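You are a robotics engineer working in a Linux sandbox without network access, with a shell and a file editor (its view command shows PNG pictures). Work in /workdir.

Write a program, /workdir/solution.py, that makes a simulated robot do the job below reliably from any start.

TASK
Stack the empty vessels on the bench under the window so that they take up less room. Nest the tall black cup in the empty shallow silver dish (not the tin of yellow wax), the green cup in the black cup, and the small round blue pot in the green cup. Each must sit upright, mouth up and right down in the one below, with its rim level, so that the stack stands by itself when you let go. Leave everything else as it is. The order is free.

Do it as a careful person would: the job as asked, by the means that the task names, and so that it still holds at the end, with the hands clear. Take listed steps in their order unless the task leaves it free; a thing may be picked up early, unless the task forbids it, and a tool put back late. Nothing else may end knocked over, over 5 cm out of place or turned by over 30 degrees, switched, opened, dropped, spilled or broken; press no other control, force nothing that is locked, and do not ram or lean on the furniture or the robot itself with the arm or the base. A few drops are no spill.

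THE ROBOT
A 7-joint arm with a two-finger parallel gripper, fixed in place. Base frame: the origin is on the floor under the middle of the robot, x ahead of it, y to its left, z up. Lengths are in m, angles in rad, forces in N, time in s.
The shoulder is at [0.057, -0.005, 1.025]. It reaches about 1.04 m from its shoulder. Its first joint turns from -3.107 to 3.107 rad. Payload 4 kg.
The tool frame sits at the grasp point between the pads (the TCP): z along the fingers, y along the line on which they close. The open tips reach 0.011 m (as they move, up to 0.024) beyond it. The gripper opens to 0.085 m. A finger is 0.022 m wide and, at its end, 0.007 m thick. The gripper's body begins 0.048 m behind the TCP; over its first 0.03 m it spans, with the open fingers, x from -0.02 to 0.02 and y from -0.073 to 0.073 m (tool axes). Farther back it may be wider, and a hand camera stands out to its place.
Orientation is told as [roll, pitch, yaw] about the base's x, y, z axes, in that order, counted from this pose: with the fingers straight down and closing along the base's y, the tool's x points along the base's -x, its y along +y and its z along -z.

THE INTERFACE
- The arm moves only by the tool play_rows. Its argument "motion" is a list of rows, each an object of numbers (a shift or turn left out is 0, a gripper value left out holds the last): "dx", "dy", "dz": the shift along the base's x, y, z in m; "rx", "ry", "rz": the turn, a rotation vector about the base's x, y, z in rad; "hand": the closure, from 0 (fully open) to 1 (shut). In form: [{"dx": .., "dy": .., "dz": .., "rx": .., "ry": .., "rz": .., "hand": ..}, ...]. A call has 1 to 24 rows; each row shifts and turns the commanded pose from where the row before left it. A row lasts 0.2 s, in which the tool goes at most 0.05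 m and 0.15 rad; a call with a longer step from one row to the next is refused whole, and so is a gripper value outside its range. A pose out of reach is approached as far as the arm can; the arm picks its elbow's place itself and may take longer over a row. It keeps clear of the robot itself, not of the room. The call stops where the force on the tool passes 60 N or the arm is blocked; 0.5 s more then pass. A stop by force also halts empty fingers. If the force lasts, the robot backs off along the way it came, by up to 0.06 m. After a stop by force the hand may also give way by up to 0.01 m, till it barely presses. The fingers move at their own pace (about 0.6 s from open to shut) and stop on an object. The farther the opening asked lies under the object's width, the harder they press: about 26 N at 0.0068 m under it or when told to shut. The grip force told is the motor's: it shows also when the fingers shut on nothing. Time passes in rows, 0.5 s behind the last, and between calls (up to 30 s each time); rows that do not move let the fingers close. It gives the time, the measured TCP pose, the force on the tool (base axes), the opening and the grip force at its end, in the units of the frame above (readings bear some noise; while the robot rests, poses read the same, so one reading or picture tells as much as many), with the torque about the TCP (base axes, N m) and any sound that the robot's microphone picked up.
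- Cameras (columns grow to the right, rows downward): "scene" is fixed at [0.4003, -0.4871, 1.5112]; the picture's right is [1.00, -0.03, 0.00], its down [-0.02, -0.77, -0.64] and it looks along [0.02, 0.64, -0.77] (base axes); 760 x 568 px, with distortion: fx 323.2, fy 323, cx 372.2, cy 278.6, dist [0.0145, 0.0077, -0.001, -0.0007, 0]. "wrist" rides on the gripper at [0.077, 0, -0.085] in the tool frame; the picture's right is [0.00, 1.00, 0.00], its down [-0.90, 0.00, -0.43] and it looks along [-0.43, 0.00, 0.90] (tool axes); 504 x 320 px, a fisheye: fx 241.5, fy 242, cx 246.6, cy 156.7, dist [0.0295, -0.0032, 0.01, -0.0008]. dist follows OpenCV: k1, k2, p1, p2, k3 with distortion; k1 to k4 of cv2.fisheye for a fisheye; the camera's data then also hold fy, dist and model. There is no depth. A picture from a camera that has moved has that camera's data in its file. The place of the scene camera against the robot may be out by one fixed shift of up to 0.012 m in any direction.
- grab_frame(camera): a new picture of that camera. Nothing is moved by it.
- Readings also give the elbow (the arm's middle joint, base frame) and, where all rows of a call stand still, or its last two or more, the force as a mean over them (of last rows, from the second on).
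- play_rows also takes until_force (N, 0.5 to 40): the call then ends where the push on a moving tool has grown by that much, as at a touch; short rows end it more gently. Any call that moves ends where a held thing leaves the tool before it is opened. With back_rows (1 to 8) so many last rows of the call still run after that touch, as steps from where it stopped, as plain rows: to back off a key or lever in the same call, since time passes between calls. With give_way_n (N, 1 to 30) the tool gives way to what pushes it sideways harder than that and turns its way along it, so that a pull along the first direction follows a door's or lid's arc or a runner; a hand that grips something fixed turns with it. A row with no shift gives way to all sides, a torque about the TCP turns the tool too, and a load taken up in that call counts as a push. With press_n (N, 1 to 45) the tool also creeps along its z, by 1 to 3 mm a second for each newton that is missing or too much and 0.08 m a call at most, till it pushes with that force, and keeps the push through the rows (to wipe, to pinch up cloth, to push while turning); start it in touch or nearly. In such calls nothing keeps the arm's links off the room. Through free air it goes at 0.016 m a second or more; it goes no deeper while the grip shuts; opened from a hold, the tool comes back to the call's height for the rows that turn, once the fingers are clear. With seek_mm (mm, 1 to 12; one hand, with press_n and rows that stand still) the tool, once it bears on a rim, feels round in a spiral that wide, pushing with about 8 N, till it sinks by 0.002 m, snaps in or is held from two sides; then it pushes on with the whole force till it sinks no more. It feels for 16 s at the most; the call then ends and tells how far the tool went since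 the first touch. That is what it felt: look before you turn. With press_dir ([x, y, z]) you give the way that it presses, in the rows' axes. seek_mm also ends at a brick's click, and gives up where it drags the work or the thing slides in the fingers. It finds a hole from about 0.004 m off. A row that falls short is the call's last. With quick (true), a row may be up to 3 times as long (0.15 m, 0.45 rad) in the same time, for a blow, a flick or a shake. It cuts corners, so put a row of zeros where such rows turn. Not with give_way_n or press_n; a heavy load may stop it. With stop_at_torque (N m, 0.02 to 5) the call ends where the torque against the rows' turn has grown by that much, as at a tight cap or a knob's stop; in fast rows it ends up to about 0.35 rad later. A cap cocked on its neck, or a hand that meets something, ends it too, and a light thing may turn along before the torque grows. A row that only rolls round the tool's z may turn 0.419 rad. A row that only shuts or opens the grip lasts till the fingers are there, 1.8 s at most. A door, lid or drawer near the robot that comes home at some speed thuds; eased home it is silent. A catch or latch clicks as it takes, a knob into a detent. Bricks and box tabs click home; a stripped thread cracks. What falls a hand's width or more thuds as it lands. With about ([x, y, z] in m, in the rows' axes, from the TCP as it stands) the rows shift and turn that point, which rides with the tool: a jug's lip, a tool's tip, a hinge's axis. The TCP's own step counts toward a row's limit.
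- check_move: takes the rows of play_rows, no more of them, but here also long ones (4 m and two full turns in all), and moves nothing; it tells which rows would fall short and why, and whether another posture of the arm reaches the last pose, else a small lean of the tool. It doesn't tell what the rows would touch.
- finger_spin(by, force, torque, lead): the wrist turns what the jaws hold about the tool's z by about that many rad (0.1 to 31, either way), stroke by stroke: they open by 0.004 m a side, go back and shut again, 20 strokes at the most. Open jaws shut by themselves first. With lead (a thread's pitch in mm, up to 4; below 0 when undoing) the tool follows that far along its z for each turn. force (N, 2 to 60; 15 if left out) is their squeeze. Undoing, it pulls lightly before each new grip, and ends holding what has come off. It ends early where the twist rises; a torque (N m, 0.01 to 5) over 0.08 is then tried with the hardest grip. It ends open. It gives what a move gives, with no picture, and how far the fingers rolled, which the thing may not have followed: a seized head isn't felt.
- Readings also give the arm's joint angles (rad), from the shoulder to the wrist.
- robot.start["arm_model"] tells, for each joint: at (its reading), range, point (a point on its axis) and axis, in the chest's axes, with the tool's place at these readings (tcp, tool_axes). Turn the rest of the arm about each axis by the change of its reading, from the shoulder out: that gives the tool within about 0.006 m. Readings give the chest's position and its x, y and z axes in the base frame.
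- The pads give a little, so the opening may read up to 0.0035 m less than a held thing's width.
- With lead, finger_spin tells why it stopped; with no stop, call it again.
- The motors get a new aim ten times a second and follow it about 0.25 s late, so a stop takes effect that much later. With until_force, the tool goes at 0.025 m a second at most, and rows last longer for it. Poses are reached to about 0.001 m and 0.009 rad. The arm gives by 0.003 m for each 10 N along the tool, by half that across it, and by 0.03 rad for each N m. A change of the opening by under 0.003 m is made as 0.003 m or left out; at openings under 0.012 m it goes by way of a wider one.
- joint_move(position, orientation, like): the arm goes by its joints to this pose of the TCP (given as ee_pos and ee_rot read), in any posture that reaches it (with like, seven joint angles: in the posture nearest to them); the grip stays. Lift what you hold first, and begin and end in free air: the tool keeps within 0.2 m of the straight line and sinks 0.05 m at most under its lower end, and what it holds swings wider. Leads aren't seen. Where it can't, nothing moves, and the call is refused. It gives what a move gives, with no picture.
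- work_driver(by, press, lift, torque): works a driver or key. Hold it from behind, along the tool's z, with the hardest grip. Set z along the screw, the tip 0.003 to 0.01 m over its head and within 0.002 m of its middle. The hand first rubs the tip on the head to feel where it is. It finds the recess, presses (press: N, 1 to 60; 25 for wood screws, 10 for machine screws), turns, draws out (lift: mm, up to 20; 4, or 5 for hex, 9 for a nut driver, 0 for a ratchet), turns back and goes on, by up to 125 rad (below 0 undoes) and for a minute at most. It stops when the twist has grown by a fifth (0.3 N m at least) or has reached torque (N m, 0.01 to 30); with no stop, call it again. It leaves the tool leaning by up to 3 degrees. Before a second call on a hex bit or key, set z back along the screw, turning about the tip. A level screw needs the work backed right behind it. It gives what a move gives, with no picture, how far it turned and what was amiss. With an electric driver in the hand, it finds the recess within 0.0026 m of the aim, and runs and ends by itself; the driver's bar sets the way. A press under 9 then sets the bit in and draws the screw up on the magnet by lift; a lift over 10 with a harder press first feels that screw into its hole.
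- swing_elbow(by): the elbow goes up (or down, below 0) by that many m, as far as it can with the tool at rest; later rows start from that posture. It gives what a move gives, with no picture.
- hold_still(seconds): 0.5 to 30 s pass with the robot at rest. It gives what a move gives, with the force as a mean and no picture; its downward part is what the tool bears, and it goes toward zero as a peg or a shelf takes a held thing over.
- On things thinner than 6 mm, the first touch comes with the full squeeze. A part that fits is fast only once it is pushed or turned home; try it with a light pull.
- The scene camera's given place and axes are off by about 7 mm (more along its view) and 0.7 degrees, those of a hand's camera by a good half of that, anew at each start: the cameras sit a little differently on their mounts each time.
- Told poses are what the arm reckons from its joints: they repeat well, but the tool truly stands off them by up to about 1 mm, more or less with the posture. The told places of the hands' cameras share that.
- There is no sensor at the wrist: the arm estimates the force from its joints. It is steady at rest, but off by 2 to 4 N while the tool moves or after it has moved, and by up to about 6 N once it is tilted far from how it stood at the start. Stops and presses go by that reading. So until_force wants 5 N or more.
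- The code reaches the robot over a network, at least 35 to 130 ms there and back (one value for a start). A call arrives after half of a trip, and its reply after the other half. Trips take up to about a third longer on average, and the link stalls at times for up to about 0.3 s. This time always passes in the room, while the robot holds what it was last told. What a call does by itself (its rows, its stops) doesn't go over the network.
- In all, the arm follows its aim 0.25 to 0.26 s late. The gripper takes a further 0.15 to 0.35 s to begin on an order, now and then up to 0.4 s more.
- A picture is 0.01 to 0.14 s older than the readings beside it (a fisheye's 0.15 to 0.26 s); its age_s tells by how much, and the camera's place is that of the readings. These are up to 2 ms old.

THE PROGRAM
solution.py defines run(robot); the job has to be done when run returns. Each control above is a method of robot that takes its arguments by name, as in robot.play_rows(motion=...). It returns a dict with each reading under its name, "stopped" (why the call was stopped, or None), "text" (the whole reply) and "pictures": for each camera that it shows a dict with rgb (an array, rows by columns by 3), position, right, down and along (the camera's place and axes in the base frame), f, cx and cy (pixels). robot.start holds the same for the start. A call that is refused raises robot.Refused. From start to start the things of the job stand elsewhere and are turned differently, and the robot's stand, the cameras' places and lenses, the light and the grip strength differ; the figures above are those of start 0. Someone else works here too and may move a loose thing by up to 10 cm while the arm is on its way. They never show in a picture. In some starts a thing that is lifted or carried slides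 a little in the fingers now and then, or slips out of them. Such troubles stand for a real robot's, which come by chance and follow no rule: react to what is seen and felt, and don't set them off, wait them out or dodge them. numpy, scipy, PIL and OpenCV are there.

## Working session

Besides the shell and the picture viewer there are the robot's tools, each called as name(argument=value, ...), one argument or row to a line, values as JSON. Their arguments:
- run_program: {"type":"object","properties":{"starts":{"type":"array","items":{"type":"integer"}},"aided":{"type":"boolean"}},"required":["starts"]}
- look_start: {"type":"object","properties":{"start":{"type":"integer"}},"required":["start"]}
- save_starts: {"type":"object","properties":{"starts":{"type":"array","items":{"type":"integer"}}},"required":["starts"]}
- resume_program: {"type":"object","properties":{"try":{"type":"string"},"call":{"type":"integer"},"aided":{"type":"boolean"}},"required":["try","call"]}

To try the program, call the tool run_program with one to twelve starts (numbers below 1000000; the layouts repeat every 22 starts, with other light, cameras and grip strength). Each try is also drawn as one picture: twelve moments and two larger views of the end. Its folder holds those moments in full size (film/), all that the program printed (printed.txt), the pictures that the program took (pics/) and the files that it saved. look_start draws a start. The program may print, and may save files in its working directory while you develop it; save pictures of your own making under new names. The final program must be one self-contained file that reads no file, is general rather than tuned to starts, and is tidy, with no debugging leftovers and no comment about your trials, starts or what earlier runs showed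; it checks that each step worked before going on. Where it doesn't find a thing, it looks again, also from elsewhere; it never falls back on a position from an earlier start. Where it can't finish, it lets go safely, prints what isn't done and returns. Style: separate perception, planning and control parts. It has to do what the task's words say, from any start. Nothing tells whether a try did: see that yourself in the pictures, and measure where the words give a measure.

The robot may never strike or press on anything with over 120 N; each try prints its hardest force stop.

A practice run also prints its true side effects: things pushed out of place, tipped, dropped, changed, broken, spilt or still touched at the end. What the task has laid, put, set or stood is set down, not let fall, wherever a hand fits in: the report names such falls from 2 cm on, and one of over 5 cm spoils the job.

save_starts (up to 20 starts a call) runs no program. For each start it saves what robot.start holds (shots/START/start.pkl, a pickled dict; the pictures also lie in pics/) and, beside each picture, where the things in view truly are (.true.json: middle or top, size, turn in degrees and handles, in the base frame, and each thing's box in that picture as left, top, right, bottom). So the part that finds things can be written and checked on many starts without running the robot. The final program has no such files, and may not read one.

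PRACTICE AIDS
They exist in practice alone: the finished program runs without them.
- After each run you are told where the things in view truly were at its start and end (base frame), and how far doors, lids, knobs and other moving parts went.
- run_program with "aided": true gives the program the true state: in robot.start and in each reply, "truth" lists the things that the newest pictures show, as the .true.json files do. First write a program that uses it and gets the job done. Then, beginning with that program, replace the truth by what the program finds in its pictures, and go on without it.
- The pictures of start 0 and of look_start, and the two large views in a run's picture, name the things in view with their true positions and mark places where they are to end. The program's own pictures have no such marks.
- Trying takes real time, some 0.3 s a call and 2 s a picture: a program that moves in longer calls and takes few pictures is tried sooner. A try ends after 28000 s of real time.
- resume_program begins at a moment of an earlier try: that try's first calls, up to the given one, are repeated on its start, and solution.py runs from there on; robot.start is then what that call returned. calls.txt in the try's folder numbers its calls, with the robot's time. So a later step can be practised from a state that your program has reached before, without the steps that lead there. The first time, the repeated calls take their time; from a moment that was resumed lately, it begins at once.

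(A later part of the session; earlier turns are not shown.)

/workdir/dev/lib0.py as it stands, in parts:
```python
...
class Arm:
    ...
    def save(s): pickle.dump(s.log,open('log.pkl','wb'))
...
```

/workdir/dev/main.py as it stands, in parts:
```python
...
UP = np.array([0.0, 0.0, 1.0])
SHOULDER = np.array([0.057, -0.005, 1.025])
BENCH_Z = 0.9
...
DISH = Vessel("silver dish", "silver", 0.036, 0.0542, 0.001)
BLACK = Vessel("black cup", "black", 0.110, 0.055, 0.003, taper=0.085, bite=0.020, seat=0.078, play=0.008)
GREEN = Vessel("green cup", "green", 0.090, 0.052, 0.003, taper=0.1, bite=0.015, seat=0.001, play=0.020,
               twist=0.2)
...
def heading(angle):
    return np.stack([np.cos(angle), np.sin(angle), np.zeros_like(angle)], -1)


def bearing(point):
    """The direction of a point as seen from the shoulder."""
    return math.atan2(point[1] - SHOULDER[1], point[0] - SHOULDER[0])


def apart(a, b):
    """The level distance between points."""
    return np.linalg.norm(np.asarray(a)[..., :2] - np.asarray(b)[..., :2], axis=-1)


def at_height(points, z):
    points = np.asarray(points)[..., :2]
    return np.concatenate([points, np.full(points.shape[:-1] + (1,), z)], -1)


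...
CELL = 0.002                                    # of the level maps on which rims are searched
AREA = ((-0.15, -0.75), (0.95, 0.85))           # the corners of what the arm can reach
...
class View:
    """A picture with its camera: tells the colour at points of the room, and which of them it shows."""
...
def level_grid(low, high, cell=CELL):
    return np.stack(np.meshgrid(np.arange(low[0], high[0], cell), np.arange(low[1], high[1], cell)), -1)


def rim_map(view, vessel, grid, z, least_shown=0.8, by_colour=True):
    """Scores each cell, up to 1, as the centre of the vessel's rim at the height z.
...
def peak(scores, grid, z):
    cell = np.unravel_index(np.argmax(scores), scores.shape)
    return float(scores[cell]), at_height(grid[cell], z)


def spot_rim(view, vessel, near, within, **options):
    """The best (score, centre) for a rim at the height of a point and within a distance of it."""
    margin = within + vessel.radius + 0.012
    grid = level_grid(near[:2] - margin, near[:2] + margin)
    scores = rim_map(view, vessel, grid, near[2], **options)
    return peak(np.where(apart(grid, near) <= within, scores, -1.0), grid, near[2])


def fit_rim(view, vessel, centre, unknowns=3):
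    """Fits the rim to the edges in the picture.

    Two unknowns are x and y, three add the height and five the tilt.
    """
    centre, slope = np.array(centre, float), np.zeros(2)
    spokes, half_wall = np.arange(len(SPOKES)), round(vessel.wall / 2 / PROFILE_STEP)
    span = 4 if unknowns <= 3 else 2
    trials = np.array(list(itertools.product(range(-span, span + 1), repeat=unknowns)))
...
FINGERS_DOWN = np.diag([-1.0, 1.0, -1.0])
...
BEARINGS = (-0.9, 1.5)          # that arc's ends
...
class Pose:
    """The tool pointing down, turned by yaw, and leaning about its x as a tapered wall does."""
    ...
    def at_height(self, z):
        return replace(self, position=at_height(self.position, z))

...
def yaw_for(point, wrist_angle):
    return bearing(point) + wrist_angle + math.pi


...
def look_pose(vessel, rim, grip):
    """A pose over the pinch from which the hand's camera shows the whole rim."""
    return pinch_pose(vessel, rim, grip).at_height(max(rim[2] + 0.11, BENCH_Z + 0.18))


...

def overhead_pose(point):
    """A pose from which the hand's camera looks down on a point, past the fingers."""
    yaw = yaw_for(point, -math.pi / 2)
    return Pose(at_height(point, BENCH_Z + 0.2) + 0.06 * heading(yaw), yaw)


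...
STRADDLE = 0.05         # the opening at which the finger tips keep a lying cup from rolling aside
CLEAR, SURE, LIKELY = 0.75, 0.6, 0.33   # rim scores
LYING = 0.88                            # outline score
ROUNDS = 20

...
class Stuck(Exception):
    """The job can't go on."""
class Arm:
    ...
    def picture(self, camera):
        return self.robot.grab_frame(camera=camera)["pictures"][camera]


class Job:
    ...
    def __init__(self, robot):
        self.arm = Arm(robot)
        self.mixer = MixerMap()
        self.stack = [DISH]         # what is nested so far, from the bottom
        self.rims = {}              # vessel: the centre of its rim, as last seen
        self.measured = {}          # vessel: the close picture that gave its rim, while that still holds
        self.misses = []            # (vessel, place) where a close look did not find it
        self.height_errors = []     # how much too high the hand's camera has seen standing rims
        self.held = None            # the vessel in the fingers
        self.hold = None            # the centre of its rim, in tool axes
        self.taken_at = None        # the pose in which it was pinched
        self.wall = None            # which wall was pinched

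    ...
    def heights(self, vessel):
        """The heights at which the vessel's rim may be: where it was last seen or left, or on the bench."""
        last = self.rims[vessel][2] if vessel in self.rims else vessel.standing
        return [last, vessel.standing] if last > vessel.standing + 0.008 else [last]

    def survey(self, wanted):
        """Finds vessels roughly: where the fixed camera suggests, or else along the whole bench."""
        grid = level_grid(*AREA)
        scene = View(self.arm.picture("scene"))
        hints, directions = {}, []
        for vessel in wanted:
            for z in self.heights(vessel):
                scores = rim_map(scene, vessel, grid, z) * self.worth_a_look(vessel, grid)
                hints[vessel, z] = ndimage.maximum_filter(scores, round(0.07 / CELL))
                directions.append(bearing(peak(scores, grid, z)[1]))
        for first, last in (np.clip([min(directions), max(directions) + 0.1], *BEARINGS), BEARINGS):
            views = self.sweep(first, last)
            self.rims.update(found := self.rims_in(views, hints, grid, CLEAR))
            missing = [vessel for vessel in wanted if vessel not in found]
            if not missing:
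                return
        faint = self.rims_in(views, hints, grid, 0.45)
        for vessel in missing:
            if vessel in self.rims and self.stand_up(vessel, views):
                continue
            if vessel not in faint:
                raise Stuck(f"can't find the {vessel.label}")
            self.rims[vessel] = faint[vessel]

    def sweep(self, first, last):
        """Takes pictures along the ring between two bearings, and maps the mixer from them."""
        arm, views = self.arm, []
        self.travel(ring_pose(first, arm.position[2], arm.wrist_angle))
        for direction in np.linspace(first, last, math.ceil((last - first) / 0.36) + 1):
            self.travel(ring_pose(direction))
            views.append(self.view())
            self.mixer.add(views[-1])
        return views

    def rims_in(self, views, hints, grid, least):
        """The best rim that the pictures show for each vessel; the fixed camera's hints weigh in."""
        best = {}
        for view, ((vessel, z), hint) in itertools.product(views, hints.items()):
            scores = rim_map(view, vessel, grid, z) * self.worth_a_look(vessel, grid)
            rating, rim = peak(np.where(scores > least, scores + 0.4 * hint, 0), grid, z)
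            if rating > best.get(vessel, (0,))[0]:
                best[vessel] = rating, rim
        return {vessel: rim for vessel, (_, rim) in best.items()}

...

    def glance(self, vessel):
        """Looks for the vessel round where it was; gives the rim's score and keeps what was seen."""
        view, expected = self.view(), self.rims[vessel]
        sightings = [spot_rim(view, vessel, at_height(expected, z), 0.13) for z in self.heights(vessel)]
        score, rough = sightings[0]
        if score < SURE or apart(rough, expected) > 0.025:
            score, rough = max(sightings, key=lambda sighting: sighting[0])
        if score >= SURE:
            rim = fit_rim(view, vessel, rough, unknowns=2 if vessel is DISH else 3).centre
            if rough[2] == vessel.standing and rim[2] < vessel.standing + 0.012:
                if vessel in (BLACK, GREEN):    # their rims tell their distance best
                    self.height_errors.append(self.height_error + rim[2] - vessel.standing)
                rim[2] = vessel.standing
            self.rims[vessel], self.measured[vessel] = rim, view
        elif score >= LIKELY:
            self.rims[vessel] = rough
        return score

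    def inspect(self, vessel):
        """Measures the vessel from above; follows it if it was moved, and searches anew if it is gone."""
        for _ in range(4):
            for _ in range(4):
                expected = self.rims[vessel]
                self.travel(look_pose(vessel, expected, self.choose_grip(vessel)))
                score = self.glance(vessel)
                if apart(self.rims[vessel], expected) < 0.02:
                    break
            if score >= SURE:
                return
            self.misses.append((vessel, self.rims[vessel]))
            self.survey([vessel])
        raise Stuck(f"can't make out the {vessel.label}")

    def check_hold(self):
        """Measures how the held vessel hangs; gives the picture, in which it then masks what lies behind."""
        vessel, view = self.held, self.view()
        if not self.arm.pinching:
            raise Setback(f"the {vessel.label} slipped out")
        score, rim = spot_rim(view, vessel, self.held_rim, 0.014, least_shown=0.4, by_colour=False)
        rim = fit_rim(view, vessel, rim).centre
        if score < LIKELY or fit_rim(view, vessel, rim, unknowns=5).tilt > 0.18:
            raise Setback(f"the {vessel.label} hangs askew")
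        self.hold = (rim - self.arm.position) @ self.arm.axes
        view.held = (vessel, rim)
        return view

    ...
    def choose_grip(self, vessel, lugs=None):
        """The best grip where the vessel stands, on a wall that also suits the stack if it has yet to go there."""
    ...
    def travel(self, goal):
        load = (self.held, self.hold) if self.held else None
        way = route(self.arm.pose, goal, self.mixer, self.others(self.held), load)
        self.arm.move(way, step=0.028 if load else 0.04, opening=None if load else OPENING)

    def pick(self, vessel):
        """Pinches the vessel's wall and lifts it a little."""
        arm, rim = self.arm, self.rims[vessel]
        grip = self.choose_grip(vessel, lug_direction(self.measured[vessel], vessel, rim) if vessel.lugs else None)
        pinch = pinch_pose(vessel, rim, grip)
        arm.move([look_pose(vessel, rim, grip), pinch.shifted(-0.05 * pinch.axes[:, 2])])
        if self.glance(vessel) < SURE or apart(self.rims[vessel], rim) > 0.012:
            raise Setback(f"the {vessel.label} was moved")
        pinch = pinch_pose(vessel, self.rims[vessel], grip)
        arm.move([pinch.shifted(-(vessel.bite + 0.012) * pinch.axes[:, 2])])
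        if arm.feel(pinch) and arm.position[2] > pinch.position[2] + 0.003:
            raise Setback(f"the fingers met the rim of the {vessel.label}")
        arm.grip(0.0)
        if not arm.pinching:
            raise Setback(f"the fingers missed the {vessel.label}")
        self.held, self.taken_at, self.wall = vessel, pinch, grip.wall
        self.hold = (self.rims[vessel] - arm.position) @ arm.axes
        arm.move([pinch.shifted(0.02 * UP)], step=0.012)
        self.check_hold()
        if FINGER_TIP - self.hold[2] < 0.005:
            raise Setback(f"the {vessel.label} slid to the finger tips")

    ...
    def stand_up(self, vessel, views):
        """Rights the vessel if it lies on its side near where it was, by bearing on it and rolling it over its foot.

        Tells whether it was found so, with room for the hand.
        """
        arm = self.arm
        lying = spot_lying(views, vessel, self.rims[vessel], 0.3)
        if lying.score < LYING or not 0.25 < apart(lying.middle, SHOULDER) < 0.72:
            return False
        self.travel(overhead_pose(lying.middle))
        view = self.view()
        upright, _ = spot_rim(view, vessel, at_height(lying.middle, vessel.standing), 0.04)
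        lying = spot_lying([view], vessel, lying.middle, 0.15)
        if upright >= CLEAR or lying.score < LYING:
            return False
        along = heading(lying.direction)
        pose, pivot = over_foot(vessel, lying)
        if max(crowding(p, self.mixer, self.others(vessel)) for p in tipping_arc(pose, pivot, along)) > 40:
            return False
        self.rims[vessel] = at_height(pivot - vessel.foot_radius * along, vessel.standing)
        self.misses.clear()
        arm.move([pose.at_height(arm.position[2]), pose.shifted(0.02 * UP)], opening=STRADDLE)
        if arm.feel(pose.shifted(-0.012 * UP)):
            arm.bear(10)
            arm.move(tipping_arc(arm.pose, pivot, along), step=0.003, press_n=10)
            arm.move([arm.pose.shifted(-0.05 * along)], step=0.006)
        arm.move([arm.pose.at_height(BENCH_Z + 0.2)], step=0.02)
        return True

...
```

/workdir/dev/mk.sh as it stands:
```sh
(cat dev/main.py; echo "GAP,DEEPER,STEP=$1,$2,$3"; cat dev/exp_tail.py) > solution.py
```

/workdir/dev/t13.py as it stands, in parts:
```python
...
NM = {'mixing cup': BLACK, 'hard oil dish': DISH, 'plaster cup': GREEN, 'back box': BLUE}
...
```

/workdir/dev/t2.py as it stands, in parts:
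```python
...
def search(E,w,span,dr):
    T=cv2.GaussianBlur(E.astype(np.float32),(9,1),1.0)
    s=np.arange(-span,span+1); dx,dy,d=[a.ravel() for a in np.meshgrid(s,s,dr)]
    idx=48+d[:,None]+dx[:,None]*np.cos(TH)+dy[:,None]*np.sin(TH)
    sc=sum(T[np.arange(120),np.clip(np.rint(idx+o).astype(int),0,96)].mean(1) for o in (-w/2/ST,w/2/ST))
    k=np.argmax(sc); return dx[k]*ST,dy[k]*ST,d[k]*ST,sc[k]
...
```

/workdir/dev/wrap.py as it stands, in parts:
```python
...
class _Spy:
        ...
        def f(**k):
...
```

View /workdir/pics/b.png

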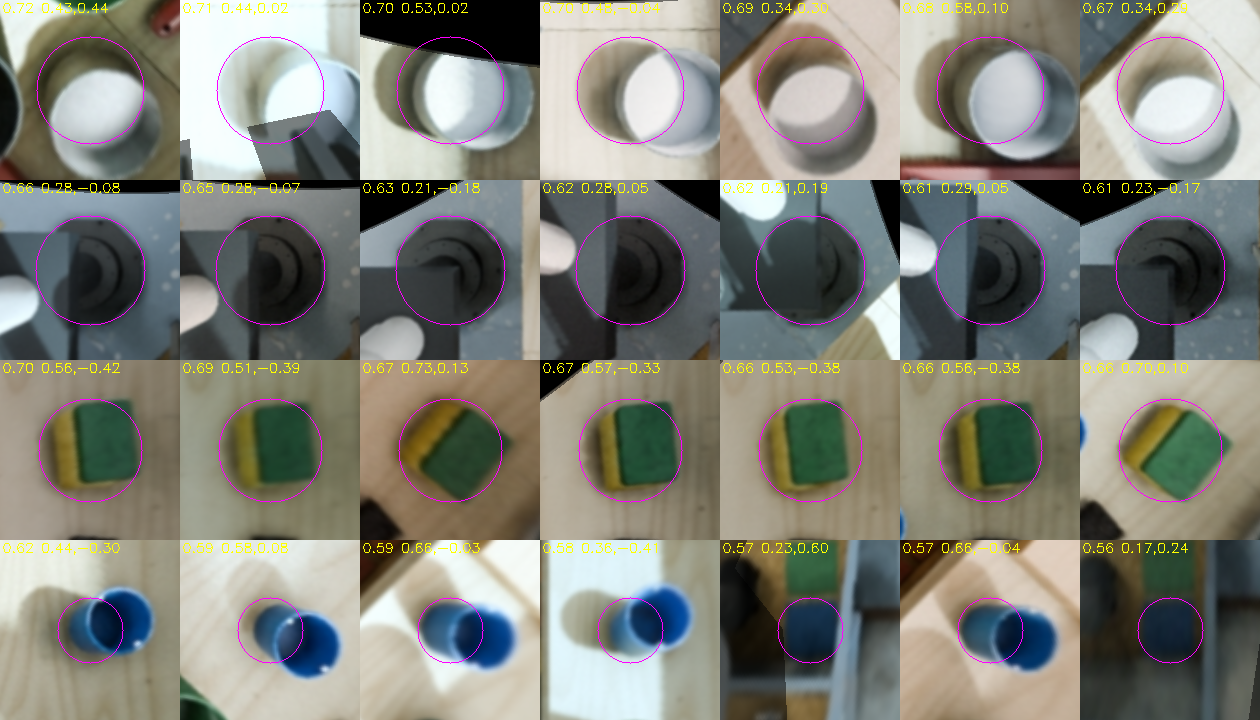

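```bash
cd /workdir && python - <<'EOF'
s = open('dev/main.py').read()
def sub(a, b):
    global s
    assert s.count(a) == 1, a
    s = s.replace(a, b)
def between(a, b, new):
    global s
    i = s.index(a); j = s.index(b, i)
    s = s[:i] + new + s[j:]

sub("        self.misses = []            # (vessel, place) where a close look did not find it\n", "")
sub("        self.misses.clear()\n", "")
between("    def survey(self, wanted):", "    def sweep(self", '''    def survey(self, wanted, misses=()):
        """Finds vessels roughly: where the fixed camera suggests, or else along the whole bench.

        Misses are places where a close look has shown nothing; they count for less.
        """
        grid = level_grid(*AREA)
        worth = (apart(grid, SHOULDER) > 0.22) & (apart(grid, SHOULDER) < 0.85)
        for place in misses:
            worth = worth * np.where(apart(grid, place) < 0.04, 0.7, 1.0)
        scene = View(self.arm.picture("scene"))
        hints, directions = {}, []
        for vessel in wanted:
            for z in self.heights(vessel):
                scores = rim_map(scene, vessel, grid, z) * worth
                hints[vessel, z] = ndimage.maximum_filter(scores, round(0.07 / CELL))
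                directions.append(bearing(peak(scores, grid, z)[1]))
        for first, last in (np.clip([min(directions), max(directions) + 0.1], *BEARINGS), BEARINGS):
            views = self.sweep(first, last)
            clear = best_rims(views, hints, grid, worth, CLEAR)
            self.rims.update(clear)
            missing = [vessel for vessel in wanted if vessel not in clear]
            if not missing:
                return
        faint = best_rims(views, hints, grid, worth, FAINT)
        for vessel in missing:
            if vessel in self.rims and self.stand_up(vessel, views):
                continue
            if vessel not in faint:
                raise Stuck(f"can't find the {vessel.label}")
            self.rims[vessel] = faint[vessel]

''')
between("    def rims_in(self", "    def inspect(self", '''    def glance(self, vessel):
        """Looks for the vessel round where it was; keeps what was seen and tells whether it could be measured."""
        view, expected = self.view(), self.rims[vessel]
        sightings = [spot_rim(view, vessel, at_height(expected, z), 0.13) for z in self.heights(vessel)]
        score, rough = sightings[0]
        if score < SURE or apart(rough, expected) > 0.025:
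            score, rough = max(sightings, key=lambda sighting: sighting[0])
        if score < LIKELY:
            return False
        self.rims[vessel] = rough
        rim = fit_rim(view, vessel, rough, unknowns=2 if vessel is DISH else 3).centre
        if max(score, spot_rim(view, vessel, rim, 0.004)[0]) < SURE:
            return False
        if rough[2] == vessel.standing and rim[2] - vessel.standing < (0.012 if self.height_errors else 0.02):
            if vessel in (BLACK, GREEN):    # their rims tell their distance best
                self.height_errors.append(self.height_error + rim[2] - vessel.standing)
            rim[2] = vessel.standing
        self.rims[vessel], self.measured[vessel] = rim, view
        return True

''')
between("    def inspect(self", "    def check_hold(self", '''    def inspect(self, vessel):
        """Measures the vessel from above; follows it if it was moved, and searches anew if it is gone."""
        misses = []
        while True:
            for _ in range(4):
                expected = self.rims[vessel]
                self.travel(look_pose(vessel, expected, self.choose_grip(vessel)))
                measured = self.glance(vessel)
                if apart(self.rims[vessel], expected) < 0.02:
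                    break
            if not measured:
                self.travel(overhead_pose(self.rims[vessel], self.rims[vessel][2] + 0.13))
            if measured or self.glance(vessel):
                return
            if len(misses) == 3:
                raise Stuck(f"can't make out the {vessel.label}")
            misses.append(self.rims[vessel])
            self.survey([vessel], misses)

''')
sub("if self.glance(vessel) < SURE or apart(", "if not self.glance(vessel) or apart(")
sub('''def overhead_pose(point):
    """A pose from which the hand's camera looks down on a point, past the fingers."""
    yaw = yaw_for(point, -math.pi / 2)
    return Pose(at_height(point, BENCH_Z + 0.2) + 0.06 * heading(yaw), yaw)
''', '''def overhead_pose(point):
    """A pose from which the hand's camera looks down on a point, past the fingers."""
    yaw = yaw_for(point, -math.pi / 2)
    return Pose(point + 0.15 * UP + 0.06 * heading(yaw), yaw)
''')
sub("overhead_pose(self.rims[vessel], self.rims[vessel][2] + 0.13)", "overhead_pose(self.rims[vessel])")
sub('''def fit_rim(view''', '''def best_rims(views, hints, grid, worth, least):
    """The best rim over a least score for each vessel; hints, by vessel and height, weigh in."""
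    best = {}
    for view, ((vessel, z), hint) in itertools.product(views, hints.items()):
        scores = rim_map(view, vessel, grid, z) * worth
        rating, rim = peak(np.where(scores > least, scores + 0.4 * hint, 0), grid, z)
        if rating > best.get(vessel, (0,))[0]:
            best[vessel] = rating, rim
    return {vessel: rim for vessel, (_, rim) in best.items()}


def fit_rim(view''')
sub('''CLEAR, SURE, LIKELY = 0.75, 0.6, 0.33   # rim scores
LYING = 0.88                            # outline score
''', '''CLEAR, SURE, FAINT, LIKELY = 0.75, 0.6, 0.45, 0.33  # rim scores
LYING = 0.88                                        # outline score
''')
open('dev/main.py', 'w').write(s)
EOF
cat > dev/t15.py <<'EOF'
from t13 import *
def one(f):
    out=[]
    for i,p in enumerate(pickle.load(open(f,'rb'))):
        if not p['tag'].startswith(('glance','stand_up')) or not p['truth']: continue
        v=View(p['pic'],(p['p'],Rotation.from_euler('xyz',p['rot']).as_matrix()@FINGERS_DOWN,p['gap']))
        for n,ves in NM.items():
            t=p['truth'].get(n)
            if t and t['tilt']>60 and apart(np.array(t['centre']),p['p'])<0.15:
                s,r=spot_rim(v,ves,at_height(np.array(t['centre']),ves.standing),0.13)
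                c=fit_rim(v,ves,r).centre
                out.append((f.split('/')[1],i,ves.colour,round(s,2),round(spot_rim(v,ves,c,0.004)[0],2),round(c[2]-ves.standing,3)))
    return out
for x in sum(map(one,sorted(glob.glob('runs/*/log.pkl'))),[]): print(x)
EOF
python dev/t15.py
```

```text
('011_start2', 20, 'green', 0.43, 0.47, np.float64(0.008))
('011_start2', 32, 'green', 0.53, 0.62, np.float64(0.009))
('012_start45', 18, 'green', 0.46, 0.56, np.float64(-0.02))
('012_start45', 19, 'green', 0.6, 0.6, np.float64(-0.005))
('021_start49', 17, 'green', 0.47, 0.55, np.float64(-0.021))
('021_start49', 18, 'green', 0.53, 0.52, np.float64(-0.013))
('021_start49', 30, 'green', 0.48, 0.45, np.float64(-0.021))
('021_start49', 31, 'green', 0.43, 0.49, np.float64(-0.019))
('021_start49', 32, 'green', 0.56, 0.53, np.float64(-0.015))
('021_start49', 44, 'green', 0.48, 0.52, np.float64(-0.02))
('021_start49', 45, 'green', 0.46, 0.5, np.float64(-0.02))
('021_start49', 46, 'green', 0.56, 0.55, np.float64(-0.015))
('021_start49', 58, 'green', 0.48, 0.53, np.float64(-0.021))
('021_start49', 59, 'green', 0.44, 0.49, np.float64(-0.02))
('021_start49', 60, 'green', 0.54, 0.53, np.float64(-0.018))
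('021_start49', 72, 'green', 0.49, 0.53, np.float64(-0.021))
('021_start49', 75, 'green', 0.42, 0.5, np.float64(-0.021))
('021_start49', 76, 'green', 0.53, 0.52, np.float64(-0.016))
('021_start49', 88, 'green', 0.47, 0.46, np.float64(-0.021))
('021_start49', 89, 'green', 0.43, 0.5, np.float64(-0.021))
('021_start49', 90, 'green', 0.54, 0.53, np.float64(-0.016))
('021_start49', 102, 'green', 0.47, 0.54, np.float64(-0.021))
('021_start49', 103, 'green', 0.44, 0.55, np.float64(-0.021))
('021_start49', 104, 'green', 0.53, 0.55, np.float64(-0.013))
('021_start49', 116, 'green', 0.48, 0.53, np.float64(-0.019))
('021_start49', 117, 'green', 0.43, 0.47, np.float64(-0.017))
('021_start49', 118, 'green', 0.53, 0.52, np.float64(-0.018))
('021_start49', 130, 'green', 0.46, 0.48, np.float64(-0.021))
('025_start49', 17, 'green', 0.49, 0.55, np.float64(-0.019))
('025_start49', 18, 'green', 0.55, 0.53, np.float64(-0.011))
('025_start49', 30, 'green', 0.48, 0.52, np.float64(-0.021))
('025_start49', 44, 'black', 0.16, 0.22, np.float64(-0.019))
('025_start49', 56, 'black', 0.3, 0.41, np.float64(-0.018))
```

```bash
cd /workdir && for k in "0.3," "0.4," "0.25,"; do echo "least_shown $k"; for c in silver black green blue; do echo -n " $c: "; grep -h "spot_rim $c.*'least_shown': $k" runs/01[0-8]*/events.txt | sed 's/.*\] \(-\?[01]\.[0-9][0-9]\) .*/\1/' | sort -n | head -8 | tr '\n' ' '; echo; done; done
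```

```text
least_shown 0.3,
 silver: 0.76 0.78 0.79 0.80 0.81 0.81 0.81 0.82 
 black: 0.55 0.65 0.70 0.86 0.87 0.87 0.88 0.88 
 green: 0.81 0.84 0.85 0.86 0.87 0.89 0.89 0.89 
 blue: 
least_shown 0.4,
 silver: 
 black: 0.82 0.83 0.84 0.89 0.90 0.90 0.91 0.91 
 green: 0.74 0.75 0.78 0.79 0.79 0.81 0.82 0.84 
 blue: 0.74 0.74 0.74 0.75 0.75 0.76 0.76 0.76 
least_shown 0.25,
 silver: 0.63 0.72 0.73 0.74 0.75 0.75 0.78 0.79 
 black: 
 green: 
 blue: 
```

```bash
cd /workdir && grep "spot_rim black.*'least_shown': 0.3," runs/01[0-8]*/events.txt | grep -E "\] 0\.(55|65|70) " | cut -c1-200; python - <<'EOF'
import pickle, numpy as np, glob, re
from PIL import Image
ims=[]
for f in sorted(glob.glob('runs/01[0-8]*/events.txt')):
    pic=None
    for l in open(f):
        m=re.match(r'  pic (\d+)',l)
        if m: pic=int(m[1])
        if re.search(r"spot_rim black.*\] 0\.(55|65|70) .*'least_shown': 0.3,",l):
            ims.append(np.asarray(pickle.load(open(f.replace('events.txt','log.pkl'),'rb'))[pic]['pic']['rgb'],np.uint8))
Image.fromarray(np.hstack(ims)).save('pics/b.png')
EOF
```

```text
runs/012_start55/events.txt:    spot_rim black [0.4987 0.057  1.012 ] 0.70  (0.012,){'least_shown': 0.3, 'by_colour': False} err=[  9.7   3.  -98. ] tilt=1
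runs/012_start55/events.txt:    spot_rim black [0.5085 0.0624 1.012 ] 0.65  (0.012,){'least_shown': 0.3, 'by_colour': False} err=[ 11.5   1.4 -97. ] tilt=0
runs/012_start55/events.txt:    spot_rim black [0.5165 0.0688 1.012 ] 0.55  (0.012,){'least_shown': 0.3, 'by_colour': False} err=[ 12.5   1.8 -97. ] tilt=1
```

View /workdir/pics/b.png

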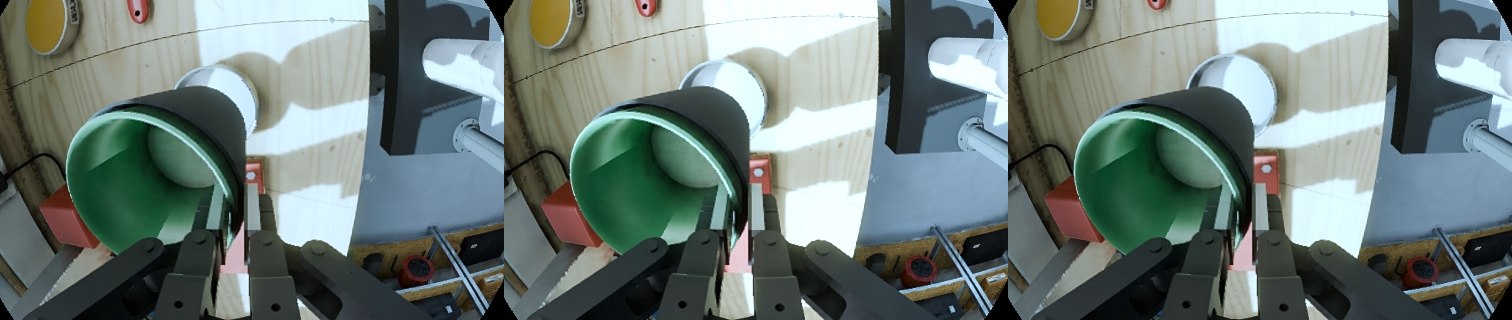

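```bash
cd /workdir && sed -i 's/^CLEAR, SURE, FAINT, LIKELY = 0.75, 0.6, 0.45, 0.33  # rim scores/CLEAR, SURE, FAINT, LIKELY = 0.75, 0.66, 0.45, 0.33     # rim scores/; s/^LYING = 0.88  *# outline score/LYING = 0.88                                            # outline score/' dev/main.py && cat dev/main.py dev/wrap.py > solution.py && python -c "import ast;ast.parse(open('solution.py').read())"
```

```text
(no output)
```

run_program(
  starts=[66,67,68,69,70,71,72,73,74,75,76],
  aided=true,
)

```text
start 66: the program ran to its end; ended at 143 s after 96 calls; force stops 0; side effects: none; picture: runs/027_start66/film.png
truly, at the start (base frame, m): mixing cup middle [0.403, 0.228, 0.955], turned -121.0 degrees; hard oil dish middle [0.527, -0.022, 0.918], turned 0.0 degrees; plaster cup middle [0.412, -0.215, 0.945], turned -74.0 degrees; back box middle [0.375, -0.348, 0.923], turned -123.0 degrees; mixer paddle middle [0.63, 0.2, 1.172], turned to 0.0 degrees (shut 0.0, open 360.0); filler mixer head middle [0.659, 0.2, 1.394], slid to 0.0 (shut 0.0, open 0.17); filler mixer speed dial middle [0.72, 0.122, 0.98], turned to 0.0 degrees (shut 0.0, open 150.0); paint shaker timer dial middle [0.51, 0.632, 1.075], turned to 0.0 degrees (shut 0.0, open 120.0); paint shaker stop button middle [0.516, 0.608, 0.99], slid to -0.0 (shut 0.0, open 0.003)
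truly, at the end (base frame, m): mixing cup middle [0.526, -0.024, 0.959], turned -136.0 degrees; hard oil dish middle [0.527, -0.022, 0.918], turned 0.0 degrees; plaster cup middle [0.526, -0.024, 0.969], turned -33.0 degrees; back box middle [0.525, -0.025, 0.951], turned -138.0 degrees; mixer paddle middle [0.63, 0.2, 1.172], turned to 0.0 degrees (shut 0.0, open 360.0); oil brush middle [0.64, -0.24, 0.908], turned -86.0 degrees; filler mixer speed dial middle [0.72, 0.122, 0.98], turned to 0.0 degrees (shut 0.0, open 150.0)
truly, parts that move: mixer paddle turns from 0 (shut) to 360 (open) degrees: 0 at the start, 0 to 0 on the way, 0 at the end; filler mixer head slides from 0 (shut) to 170 (open) mm: 0 at the start, 0 to 0 on the way, 0 at the end; filler mixer speed dial turns from 0 (shut) to 150 (open) degrees: 0 at the start, 0 to 0 on the way, 0 at the end; paint shaker timer dial turns from 0 (shut) to 120 (open) degrees: 0 at the start, 0 to 0 on the way, 0 at the end; paint shaker stop button slides from 0 (shut) to 3 (open) mm: -0 at the start, -0 to -0 on the way, -0 at the end
Done: the black cup in the silver dish.
Done: the green cup in the black cup.
Done: the blue pot in the green cup.
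t 142.8 pics 31

start 67: the program ran to its end; ended at 109 s after 76 calls; force stops 0; side effects: none; picture: runs/027_start67/film.png
truly, at the start (base frame, m): mixing cup middle [0.31, 0.424, 0.955], turned -114.0 degrees; hard oil dish middle [0.247, 0.279, 0.918], turned -46.0 degrees; plaster cup middle [0.433, 0.127, 0.945], turned -121.0 degrees; back box middle [0.585, -0.018, 0.923], turned -47.0 degrees; mixer paddle middle [0.198, 0.622, 1.172], turned to 0.0 degrees (shut 0.0, open 360.0); filler mixer head middle [0.219, 0.643, 1.394], slid to 0.0 (shut 0.0, open 0.17); filler mixer speed dial middle [0.317, 0.631, 0.98], turned to 0.0 degrees (shut 0.0, open 150.0); oil brush middle [0.516, 0.318, 0.908], turned -41.0 degrees
truly, at the end (base frame, m): mixing cup middle [0.249, 0.279, 0.959], turned -115.0 degrees; hard oil dish middle [0.247, 0.278, 0.918], turned -47.0 degrees; plaster cup middle [0.25, 0.278, 0.969], turned -64.0 degrees; back box middle [0.247, 0.283, 0.951], turned -56.0 degrees; oil brush middle [0.516, 0.318, 0.908], turned -41.0 degrees; filler mixer speed dial middle [0.317, 0.631, 0.98], turned to 0.0 degrees (shut 0.0, open 150.0)
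truly, parts that move: mixer paddle turns from 0 (shut) to 360 (open) degrees: 0 at the start, 0 to 0 on the way, 0 at the end; filler mixer head slides from 0 (shut) to 170 (open) mm: 0 at the start, 0 to 0 on the way, 0 at the end; filler mixer speed dial turns from 0 (shut) to 150 (open) degrees: 0 at the start, 0 to 0 on the way, 0 at the end; glass cleaner spray trigger turns from 0 (shut) to 20 (open) degrees: -0 at the start, -0 to -0 on the way, -0 at the end
Done: the black cup in the silver dish.
Done: the green cup in the black cup.
Done: the blue pot in the green cup.
t 108.9 pics 22

start 68: the program ran to its end; ended at 113 s after 79 calls; force stops 0; side effects: none; picture: runs/027_start68/film.png
truly, at the start (base frame, m): mixing cup middle [0.359, 0.295, 0.955], turned 42.0 degrees; hard oil dish middle [0.467, 0.404, 0.918], turned -31.0 degrees; plaster cup middle [0.67, 0.116, 0.945], turned 40.0 degrees; back box middle [0.689, -0.028, 0.923], turned 105.0 degrees
truly, at the end (base frame, m): mixing cup middle [0.469, 0.405, 0.959], turned 55.0 degrees; hard oil dish middle [0.466, 0.405, 0.918], turned -31.0 degrees; plaster cup middle [0.469, 0.405, 0.969], turned 106.0 degrees; back box middle [0.47, 0.406, 0.951], turned 164.0 degrees; oil brush middle [0.658, 0.318, 0.908], turned -41.0 degrees
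truly, parts that move: mixer paddle turns from 0 (shut) to 360 (open) degrees: 0 at the start, 0 to 0 on the way, 0 at the end; filler mixer speed dial turns from 0 (shut) to 150 (open) degrees: 0 at the start, 0 to 0 on the way, 0 at the end; glass cleaner spray trigger turns from 0 (shut) to 20 (open) degrees: -0 at the start, -0 to -0 on the way, -0 at the end
Done: the black cup in the silver dish.
Done: the green cup in the black cup.
Done: the blue pot in the green cup.
t 112.8 pics 21

start 69: the program ran to its end; ended at 103 s after 75 calls; force stops 0; side effects: none; picture: runs/027_start69/film.png
truly, at the start (base frame, m): mixing cup middle [0.421, 0.371, 0.955], turned 135.0 degrees; hard oil dish middle [0.384, 0.112, 0.918], turned 8.0 degrees; plaster cup middle [0.432, -0.053, 0.945], turned -73.0 degrees; back box middle [0.379, -0.276, 0.923], turned -153.0 degrees; mixer paddle middle [0.63, 0.3, 1.172], turned to 0.0 degrees (shut 0.0, open 360.0); filler mixer head middle [0.659, 0.3, 1.394], slid to 0.0 (shut 0.0, open 0.17); filler mixer speed dial middle [0.72, 0.222, 0.98], turned to 0.0 degrees (shut 0.0, open 150.0)
truly, at the end (base frame, m): mixing cup middle [0.385, 0.112, 0.959], turned -12.0 degrees; hard oil dish middle [0.384, 0.112, 0.918], turned 8.0 degrees; plaster cup middle [0.385, 0.112, 0.969], turned -38.0 degrees; back box middle [0.384, 0.112, 0.951], turned -100.0 degrees; mixer paddle middle [0.63, 0.3, 1.172], turned to 0.0 degrees (shut 0.0, open 360.0); oil brush middle [0.64, -0.14, 0.908], turned -86.0 degrees; filler mixer speed dial middle [0.72, 0.222, 0.98], turned to 0.0 degrees (shut 0.0, open 150.0)
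truly, parts that move: mixer paddle turns from 0 (shut) to 360 (open) degrees: 0 at the start, 0 to 0 on the way, 0 at the end; filler mixer head slides from 0 (shut) to 170 (open) mm: 0 at the start, 0 to 0 on the way, 0 at the end; filler mixer speed dial turns from 0 (shut) to 150 (open) degrees: 0 at the start, 0 to 0 on the way, 0 at the end; paint shaker stop button slides from 0 (shut) to 3 (open) mm: -0 at the start, -0 to -0 on the way, -0 at the end; glass cleaner spray trigger turns from 0 (shut) to 20 (open) degrees: -0 at the start, -0 to -0 on the way, -0 at the end
Done: the black cup in the silver dish.
Done: the green cup in the black cup.
Done: the blue pot in the green cup.
t 103.5 pics 23

start 70: the program ran to its end; ended at 120 s after 86 calls; force stops 0; side effects: none; picture: runs/027_start70/film.png
truly, at the start (base frame, m): mixing cup middle [0.061, 0.641, 0.955], turned 131.0 degrees; hard oil dish middle [0.354, 0.329, 0.918], turned 165.0 degrees; plaster cup middle [0.503, 0.243, 0.945], turned -47.0 degrees; back box middle [0.576, 0.071, 0.923], turned 60.0 degrees; mixer paddle middle [0.339, 0.622, 1.172], turned to 0.0 degrees (shut 0.0, open 360.0); oil brush middle [0.658, 0.318, 0.908], turned -41.0 degrees
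truly, at the end (base frame, m): mixing cup middle [0.357, 0.328, 0.959], turned 147.0 degrees; hard oil dish middle [0.355, 0.329, 0.918], turned 166.0 degrees; plaster cup middle [0.357, 0.328, 0.969], turned -8.0 degrees; back box middle [0.355, 0.329, 0.951], turned 89.0 degrees; mixer paddle middle [0.339, 0.622, 1.172], turned to 0.0 degrees (shut 0.0, open 360.0); oil brush middle [0.658, 0.318, 0.908], turned -41.0 degrees
truly, parts that move: mixer paddle turns from 0 (shut) to 360 (open) degrees: 0 at the start, 0 to 0 on the way, 0 at the end; filler mixer head slides from 0 (shut) to 170 (open) mm: 0 at the start, 0 to 0 on the way, 0 at the end; filler mixer speed dial turns from 0 (shut) to 150 (open) degrees: 0 at the start, 0 to 0 on the way, 0 at the end; paint shaker timer dial turns from 0 (shut) to 120 (open) degrees: 0 at the start, 0 to 0 on the way, 0 at the end; paint shaker stop button slides from 0 (shut) to 3 (open) mm: -0 at the start, -0 to -0 on the way, -0 at the end; paint shaker start button slides from 0 (shut) to 3 (open) mm: -0 at the start, -0 to -0 on the way, -0 at the end; glass cleaner spray trigger turns from 0 (shut) to 20 (open) degrees: -0 at the start, -0 to -0 on the way, -0 at the end
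Trying again: the fingers met the rim of the green cup.
Done: the black cup in the silver dish.
Done: the green cup in the black cup.
Done: the blue pot in the green cup.
t 120.2 pics 25

start 71: the program ran to its end; ended at 176 s after 134 calls; force stops 0; side effects: none; picture: runs/027_start71/film.png
truly, at the start (base frame, m): mixing cup middle [0.406, 0.197, 0.955], turned -31.0 degrees; hard oil dish middle [0.611, 0.111, 0.918], turned -6.0 degrees; plaster cup middle [0.475, -0.105, 0.945], turned 24.0 degrees; back box middle [0.438, -0.387, 0.923], turned -19.0 degrees; oil brush middle [0.64, -0.14, 0.908], turned -86.0 degrees
truly, at the end (base frame, m): mixing cup middle [0.61, 0.111, 0.959], turned -43.0 degrees; hard oil dish middle [0.611, 0.111, 0.918], turned -6.0 degrees; plaster cup middle [0.61, 0.111, 0.969], turned 60.0 degrees; back box middle [0.608, 0.116, 0.951], turned 55.0 degrees; oil brush middle [0.64, -0.14, 0.908], turned -86.0 degrees; mixer paddle middle [0.63, 0.3, 1.172], turned to 0.0 degrees (shut 0.0, open 360.0); filler mixer speed dial middle [0.72, 0.222, 0.98], turned to 0.0 degrees (shut 0.0, open 150.0)
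truly, parts that move: mixer paddle turns from 0 (shut) to 360 (open) degrees: 0 at the start, 0 to 0 on the way, 0 at the end; filler mixer head slides from 0 (shut) to 170 (open) mm: 0 at the start, 0 to 0 on the way, 0 at the end; filler mixer speed dial turns from 0 (shut) to 150 (open) degrees: 0 at the start, 0 to 0 on the way, 0 at the end; glass cleaner spray trigger turns from 0 (shut) to 20 (open) degrees: -0 at the start, -0 to -0 on the way, -0 at the end
Trying again: the fingers missed the black cup.
Trying again: the blue pot slipped out.
Trying again: stopped in row 13: the held thing left the tool; the commanded pose is now the measured one.
Trying again: the blue pot slipped out.
Done: the black cup in the silver dish.
Done: the green cup in the black cup.
Done: the blue pot in the green cup.
t 176.2 pics 38

start 72: the program ran to its end; ended at 92 s after 70 calls; force stops 0; side effects: none; picture: runs/027_start72/film.png
truly, at the start (base frame, m): mixing cup middle [0.295, 0.394, 0.955], turned -36.0 degrees; hard oil dish middle [0.439, 0.467, 0.918], turned 98.0 degrees; plaster cup middle [0.407, 0.277, 0.945], turned -135.0 degrees; back box middle [0.63, 0.097, 0.923], turned 129.0 degrees
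truly, at the end (base frame, m): mixing cup middle [0.439, 0.47, 0.959], turned -46.0 degrees; hard oil dish middle [0.439, 0.469, 0.918], turned 98.0 degrees; plaster cup middle [0.439, 0.47, 0.969], turned -123.0 degrees; back box middle [0.441, 0.471, 0.951], turned 179.0 degrees; oil brush middle [0.587, 0.318, 0.908], turned -41.0 degrees; filler mixer speed dial middle [0.387, 0.631, 0.98], turned to 0.0 degrees (shut 0.0, open 150.0)
truly, parts that move: mixer paddle turns from 0 (shut) to 360 (open) degrees: 0 at the start, 0 to 0 on the way, 0 at the end; filler mixer speed dial turns from 0 (shut) to 150 (open) degrees: 0 at the start, 0 to 0 on the way, 0 at the end; glass cleaner spray trigger turns from 0 (shut) to 20 (open) degrees: -0 at the start, -0 to -0 on the way, -0 at the end
Done: the black cup in the silver dish.
Done: the green cup in the black cup.
Done: the blue pot in the green cup.
t 92.0 pics 21

start 73: the program ran to its end; ended at 189 s after 199 calls; force stops 0; side effects: none; picture: runs/027_start73/film.png
truly, at the start (base frame, m): mixing cup middle [0.375, 0.405, 0.955], turned 110.0 degrees; hard oil dish middle [0.371, 0.023, 0.918], turned -172.0 degrees; plaster cup middle [0.343, -0.259, 0.945], turned 110.0 degrees; back box middle [0.39, -0.418, 0.923], turned -94.0 degrees; mixer paddle middle [0.58, 0.25, 1.172], turned to 0.0 degrees (shut 0.0, open 360.0); filler mixer head middle [0.609, 0.25, 1.394], slid to 0.0 (shut 0.0, open 0.17); filler mixer speed dial middle [0.67, 0.172, 0.98], turned to 0.0 degrees (shut 0.0, open 150.0)
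truly, at the end (base frame, m): mixing cup middle [0.375, 0.405, 0.955], turned 110.0 degrees; hard oil dish middle [0.371, 0.023, 0.918], turned -172.0 degrees; plaster cup middle [0.343, -0.259, 0.945], turned 110.0 degrees; back box middle [0.39, -0.418, 0.923], turned -94.0 degrees; mixer paddle middle [0.58, 0.25, 1.172], turned to 0.0 degrees (shut 0.0, open 360.0); filler mixer speed dial middle [0.67, 0.172, 0.98], turned to 0.0 degrees (shut 0.0, open 150.0)
truly, parts that move: mixer paddle turns from 0 (shut) to 360 (open) degrees: 0 at the start, 0 to 0 on the way, 0 at the end; filler mixer head slides from 0 (shut) to 170 (open) mm: 0 at the start, 0 to 0 on the way, 0 at the end; filler mixer speed dial turns from 0 (shut) to 150 (open) degrees: 0 at the start, 0 to 0 on the way, 0 at the end; paint shaker timer dial turns from 0 (shut) to 120 (open) degrees: 0 at the start, 0 to 0 on the way, 0 at the end; paint shaker stop button slides from 0 (shut) to 3 (open) mm: -0 at the start, -0 to -0 on the way, -0 at the end; paint shaker start button slides from 0 (shut) to 3 (open) mm: -0 at the start, -0 to -0 on the way, -0 at the end; paint shaker door turns from 0 (shut) to 110 (open) degrees: 0 at the start, 0 to 0 on the way, 0 at the end
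Trying again: the black cup was moved.
Trying again: the black cup was moved.
Trying again: the black cup was moved.
Trying again: the black cup was moved.
Trying again: the black cup was moved.
Trying again: the black cup was moved.
Trying again: the black cup was moved.
Trying again: the black cup was moved.
Trying again: the black cup was moved.
Trying again: the black cup was moved.
Trying again: the black cup was moved.
Trying again: the black cup was moved.
Trying again: the black cup was moved.
Trying again: the black cup was moved.
Trying again: the black cup was moved.
Trying again: the black cup was moved.
Trying again: the black cup was moved.
Trying again: the black cup was moved.
Trying again: the black cup was moved.
Stopping: too many setbacks.
Not done: the black cup in the silver dish.
Not done: the green cup in the black cup.
Not done: the blue pot in the green cup.
t 188.9 pics 78

start 74: the program ran to its end; ended at 101 s after 75 calls; force stops 0; side effects: none; picture: runs/027_start74/film.png
truly, at the start (base frame, m): mixing cup middle [0.403, 0.197, 0.955], turned 100.0 degrees; hard oil dish middle [0.565, 0.023, 0.918], turned 96.0 degrees; plaster cup middle [0.483, -0.12, 0.945], turned -7.0 degrees; back box middle [0.474, -0.308, 0.923], turned -129.0 degrees
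truly, at the end (base frame, m): mixing cup middle [0.567, 0.022, 0.959], turned 80.0 degrees; hard oil dish middle [0.566, 0.023, 0.918], turned 97.0 degrees; plaster cup middle [0.568, 0.022, 0.969], turned 28.0 degrees; back box middle [0.567, 0.026, 0.951], turned -107.0 degrees; oil brush middle [0.64, -0.19, 0.908], turned -86.0 degrees; mixer paddle middle [0.63, 0.25, 1.172], turned to 0.0 degrees (shut 0.0, open 360.0); filler mixer speed dial middle [0.72, 0.172, 0.98], turned to 0.0 degrees (shut 0.0, open 150.0)
truly, parts that move: mixer paddle turns from 0 (shut) to 360 (open) degrees: 0 at the start, 0 to 0 on the way, 0 at the end; filler mixer head slides from 0 (shut) to 170 (open) mm: 0 at the start, 0 to 0 on the way, 0 at the end; filler mixer speed dial turns from 0 (shut) to 150 (open) degrees: 0 at the start, 0 to 0 on the way, 0 at the end; glass cleaner spray trigger turns from 0 (shut) to 20 (open) degrees: -0 at the start, -0 to -0 on the way, -0 at the end
Done: the black cup in the silver dish.
Done: the green cup in the black cup.
Done: the blue pot in the green cup.
t 100.6 pics 22

start 75: the program ran to its end; ended at 123 s after 88 calls; force stops 0; side effects: none; picture: runs/027_start75/film.png
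truly, at the start (base frame, m): mixing cup middle [0.487, 0.433, 0.955], turned -52.0 degrees; hard oil dish middle [0.356, 0.108, 0.918], turned 17.0 degrees; plaster cup middle [0.463, -0.099, 0.945], turned 175.0 degrees; back box middle [0.357, -0.343, 0.923], turned 62.0 degrees; oil brush middle [0.59, -0.19, 0.908], turned -86.0 degrees
truly, at the end (base frame, m): mixing cup middle [0.355, 0.108, 0.959], turned 41.0 degrees; hard oil dish middle [0.353, 0.111, 0.918], turned 19.0 degrees; plaster cup middle [0.355, 0.108, 0.969], turned -139.0 degrees; back box middle [0.352, 0.107, 0.951], turned 81.0 degrees; mixer paddle middle [0.58, 0.25, 1.172], turned to 0.0 degrees (shut 0.0, open 360.0); filler mixer speed dial middle [0.67, 0.172, 0.98], turned to 0.0 degrees (shut 0.0, open 150.0); oil brush middle [0.59, -0.19, 0.908], turned -86.0 degrees; filler mixer head middle [0.609, 0.25, 1.394], slid to 0.0 (shut 0.0, open 0.17)
truly, parts that move: mixer paddle turns from 0 (shut) to 360 (open) degrees: 0 at the start, 0 to 0 on the way, 0 at the end; filler mixer head slides from 0 (shut) to 170 (open) mm: 0 at the start, 0 to 0 on the way, 0 at the end; filler mixer speed dial turns from 0 (shut) to 150 (open) degrees: 0 at the start, 0 to 0 on the way, 0 at the end; paint shaker timer dial turns from 0 (shut) to 120 (open) degrees: 0 at the start, 0 to 0 on the way, 0 at the end; paint shaker stop button slides from 0 (shut) to 3 (open) mm: -0 at the start, -0 to -0 on the way, -0 at the end; paint shaker start button slides from 0 (shut) to 3 (open) mm: -0 at the start, -0 to -0 on the way, -0 at the end; paint shaker door turns from 0 (shut) to 110 (open) degrees: 0 at the start, 0 to 0 on the way, 0 at the end; shaker cradle turns from 0 (shut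) to 360 (open) degrees: 0 at the start, 0 to 0 on the way, 0 at the end
Done: the black cup in the silver dish.
Done: the green cup in the black cup.
Done: the blue pot in the green cup.
t 123.3 pics 27

start 76: the program ran to its end; ended at 90 s after 71 calls; force stops 0; side effects: none; picture: runs/027_start76/film.png
truly, at the start (base frame, m): mixing cup middle [0.301, 0.399, 0.955], turned -160.0 degrees; hard oil dish middle [0.392, 0.247, 0.918], turned 17.0 degrees; plaster cup middle [0.469, 0.115, 0.945], turned -122.0 degrees; back box middle [0.542, -0.086, 0.923], turned 158.0 degrees
truly, at the end (base frame, m): mixing cup middle [0.392, 0.247, 0.959], turned -179.0 degrees; hard oil dish middle [0.392, 0.247, 0.918], turned 17.0 degrees; plaster cup middle [0.392, 0.248, 0.969], turned -102.0 degrees; back box middle [0.39, 0.25, 0.951], turned -146.0 degrees; oil brush middle [0.552, 0.283, 0.908], turned -41.0 degrees; wax sponge middle [0.707, 0.127, 0.916]; mixer paddle middle [0.233, 0.587, 1.172], turned to 0.0 degrees (shut 0.0, open 360.0); filler mixer speed dial middle [0.352, 0.595, 0.98], turned to 0.0 degrees (shut 0.0, open 150.0)
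truly, parts that move: mixer paddle turns from 0 (shut) to 360 (open) degrees: 0 at the start, 0 to 0 on the way, 0 at the end; filler mixer head slides from 0 (shut) to 170 (open) mm: 0 at the start, 0 to 0 on the way, 0 at the end; filler mixer speed dial turns from 0 (shut) to 150 (open) degrees: 0 at the start, 0 to 0 on the way, 0 at the end; glass cleaner spray trigger turns from 0 (shut) to 20 (open) degrees: -0 at the start, -0 to -0 on the way, -0 at the end
Done: the black cup in the silver dish.
Done: the green cup in the black cup.
Done: the blue pot in the green cup.
t 89.6 pics 22
```

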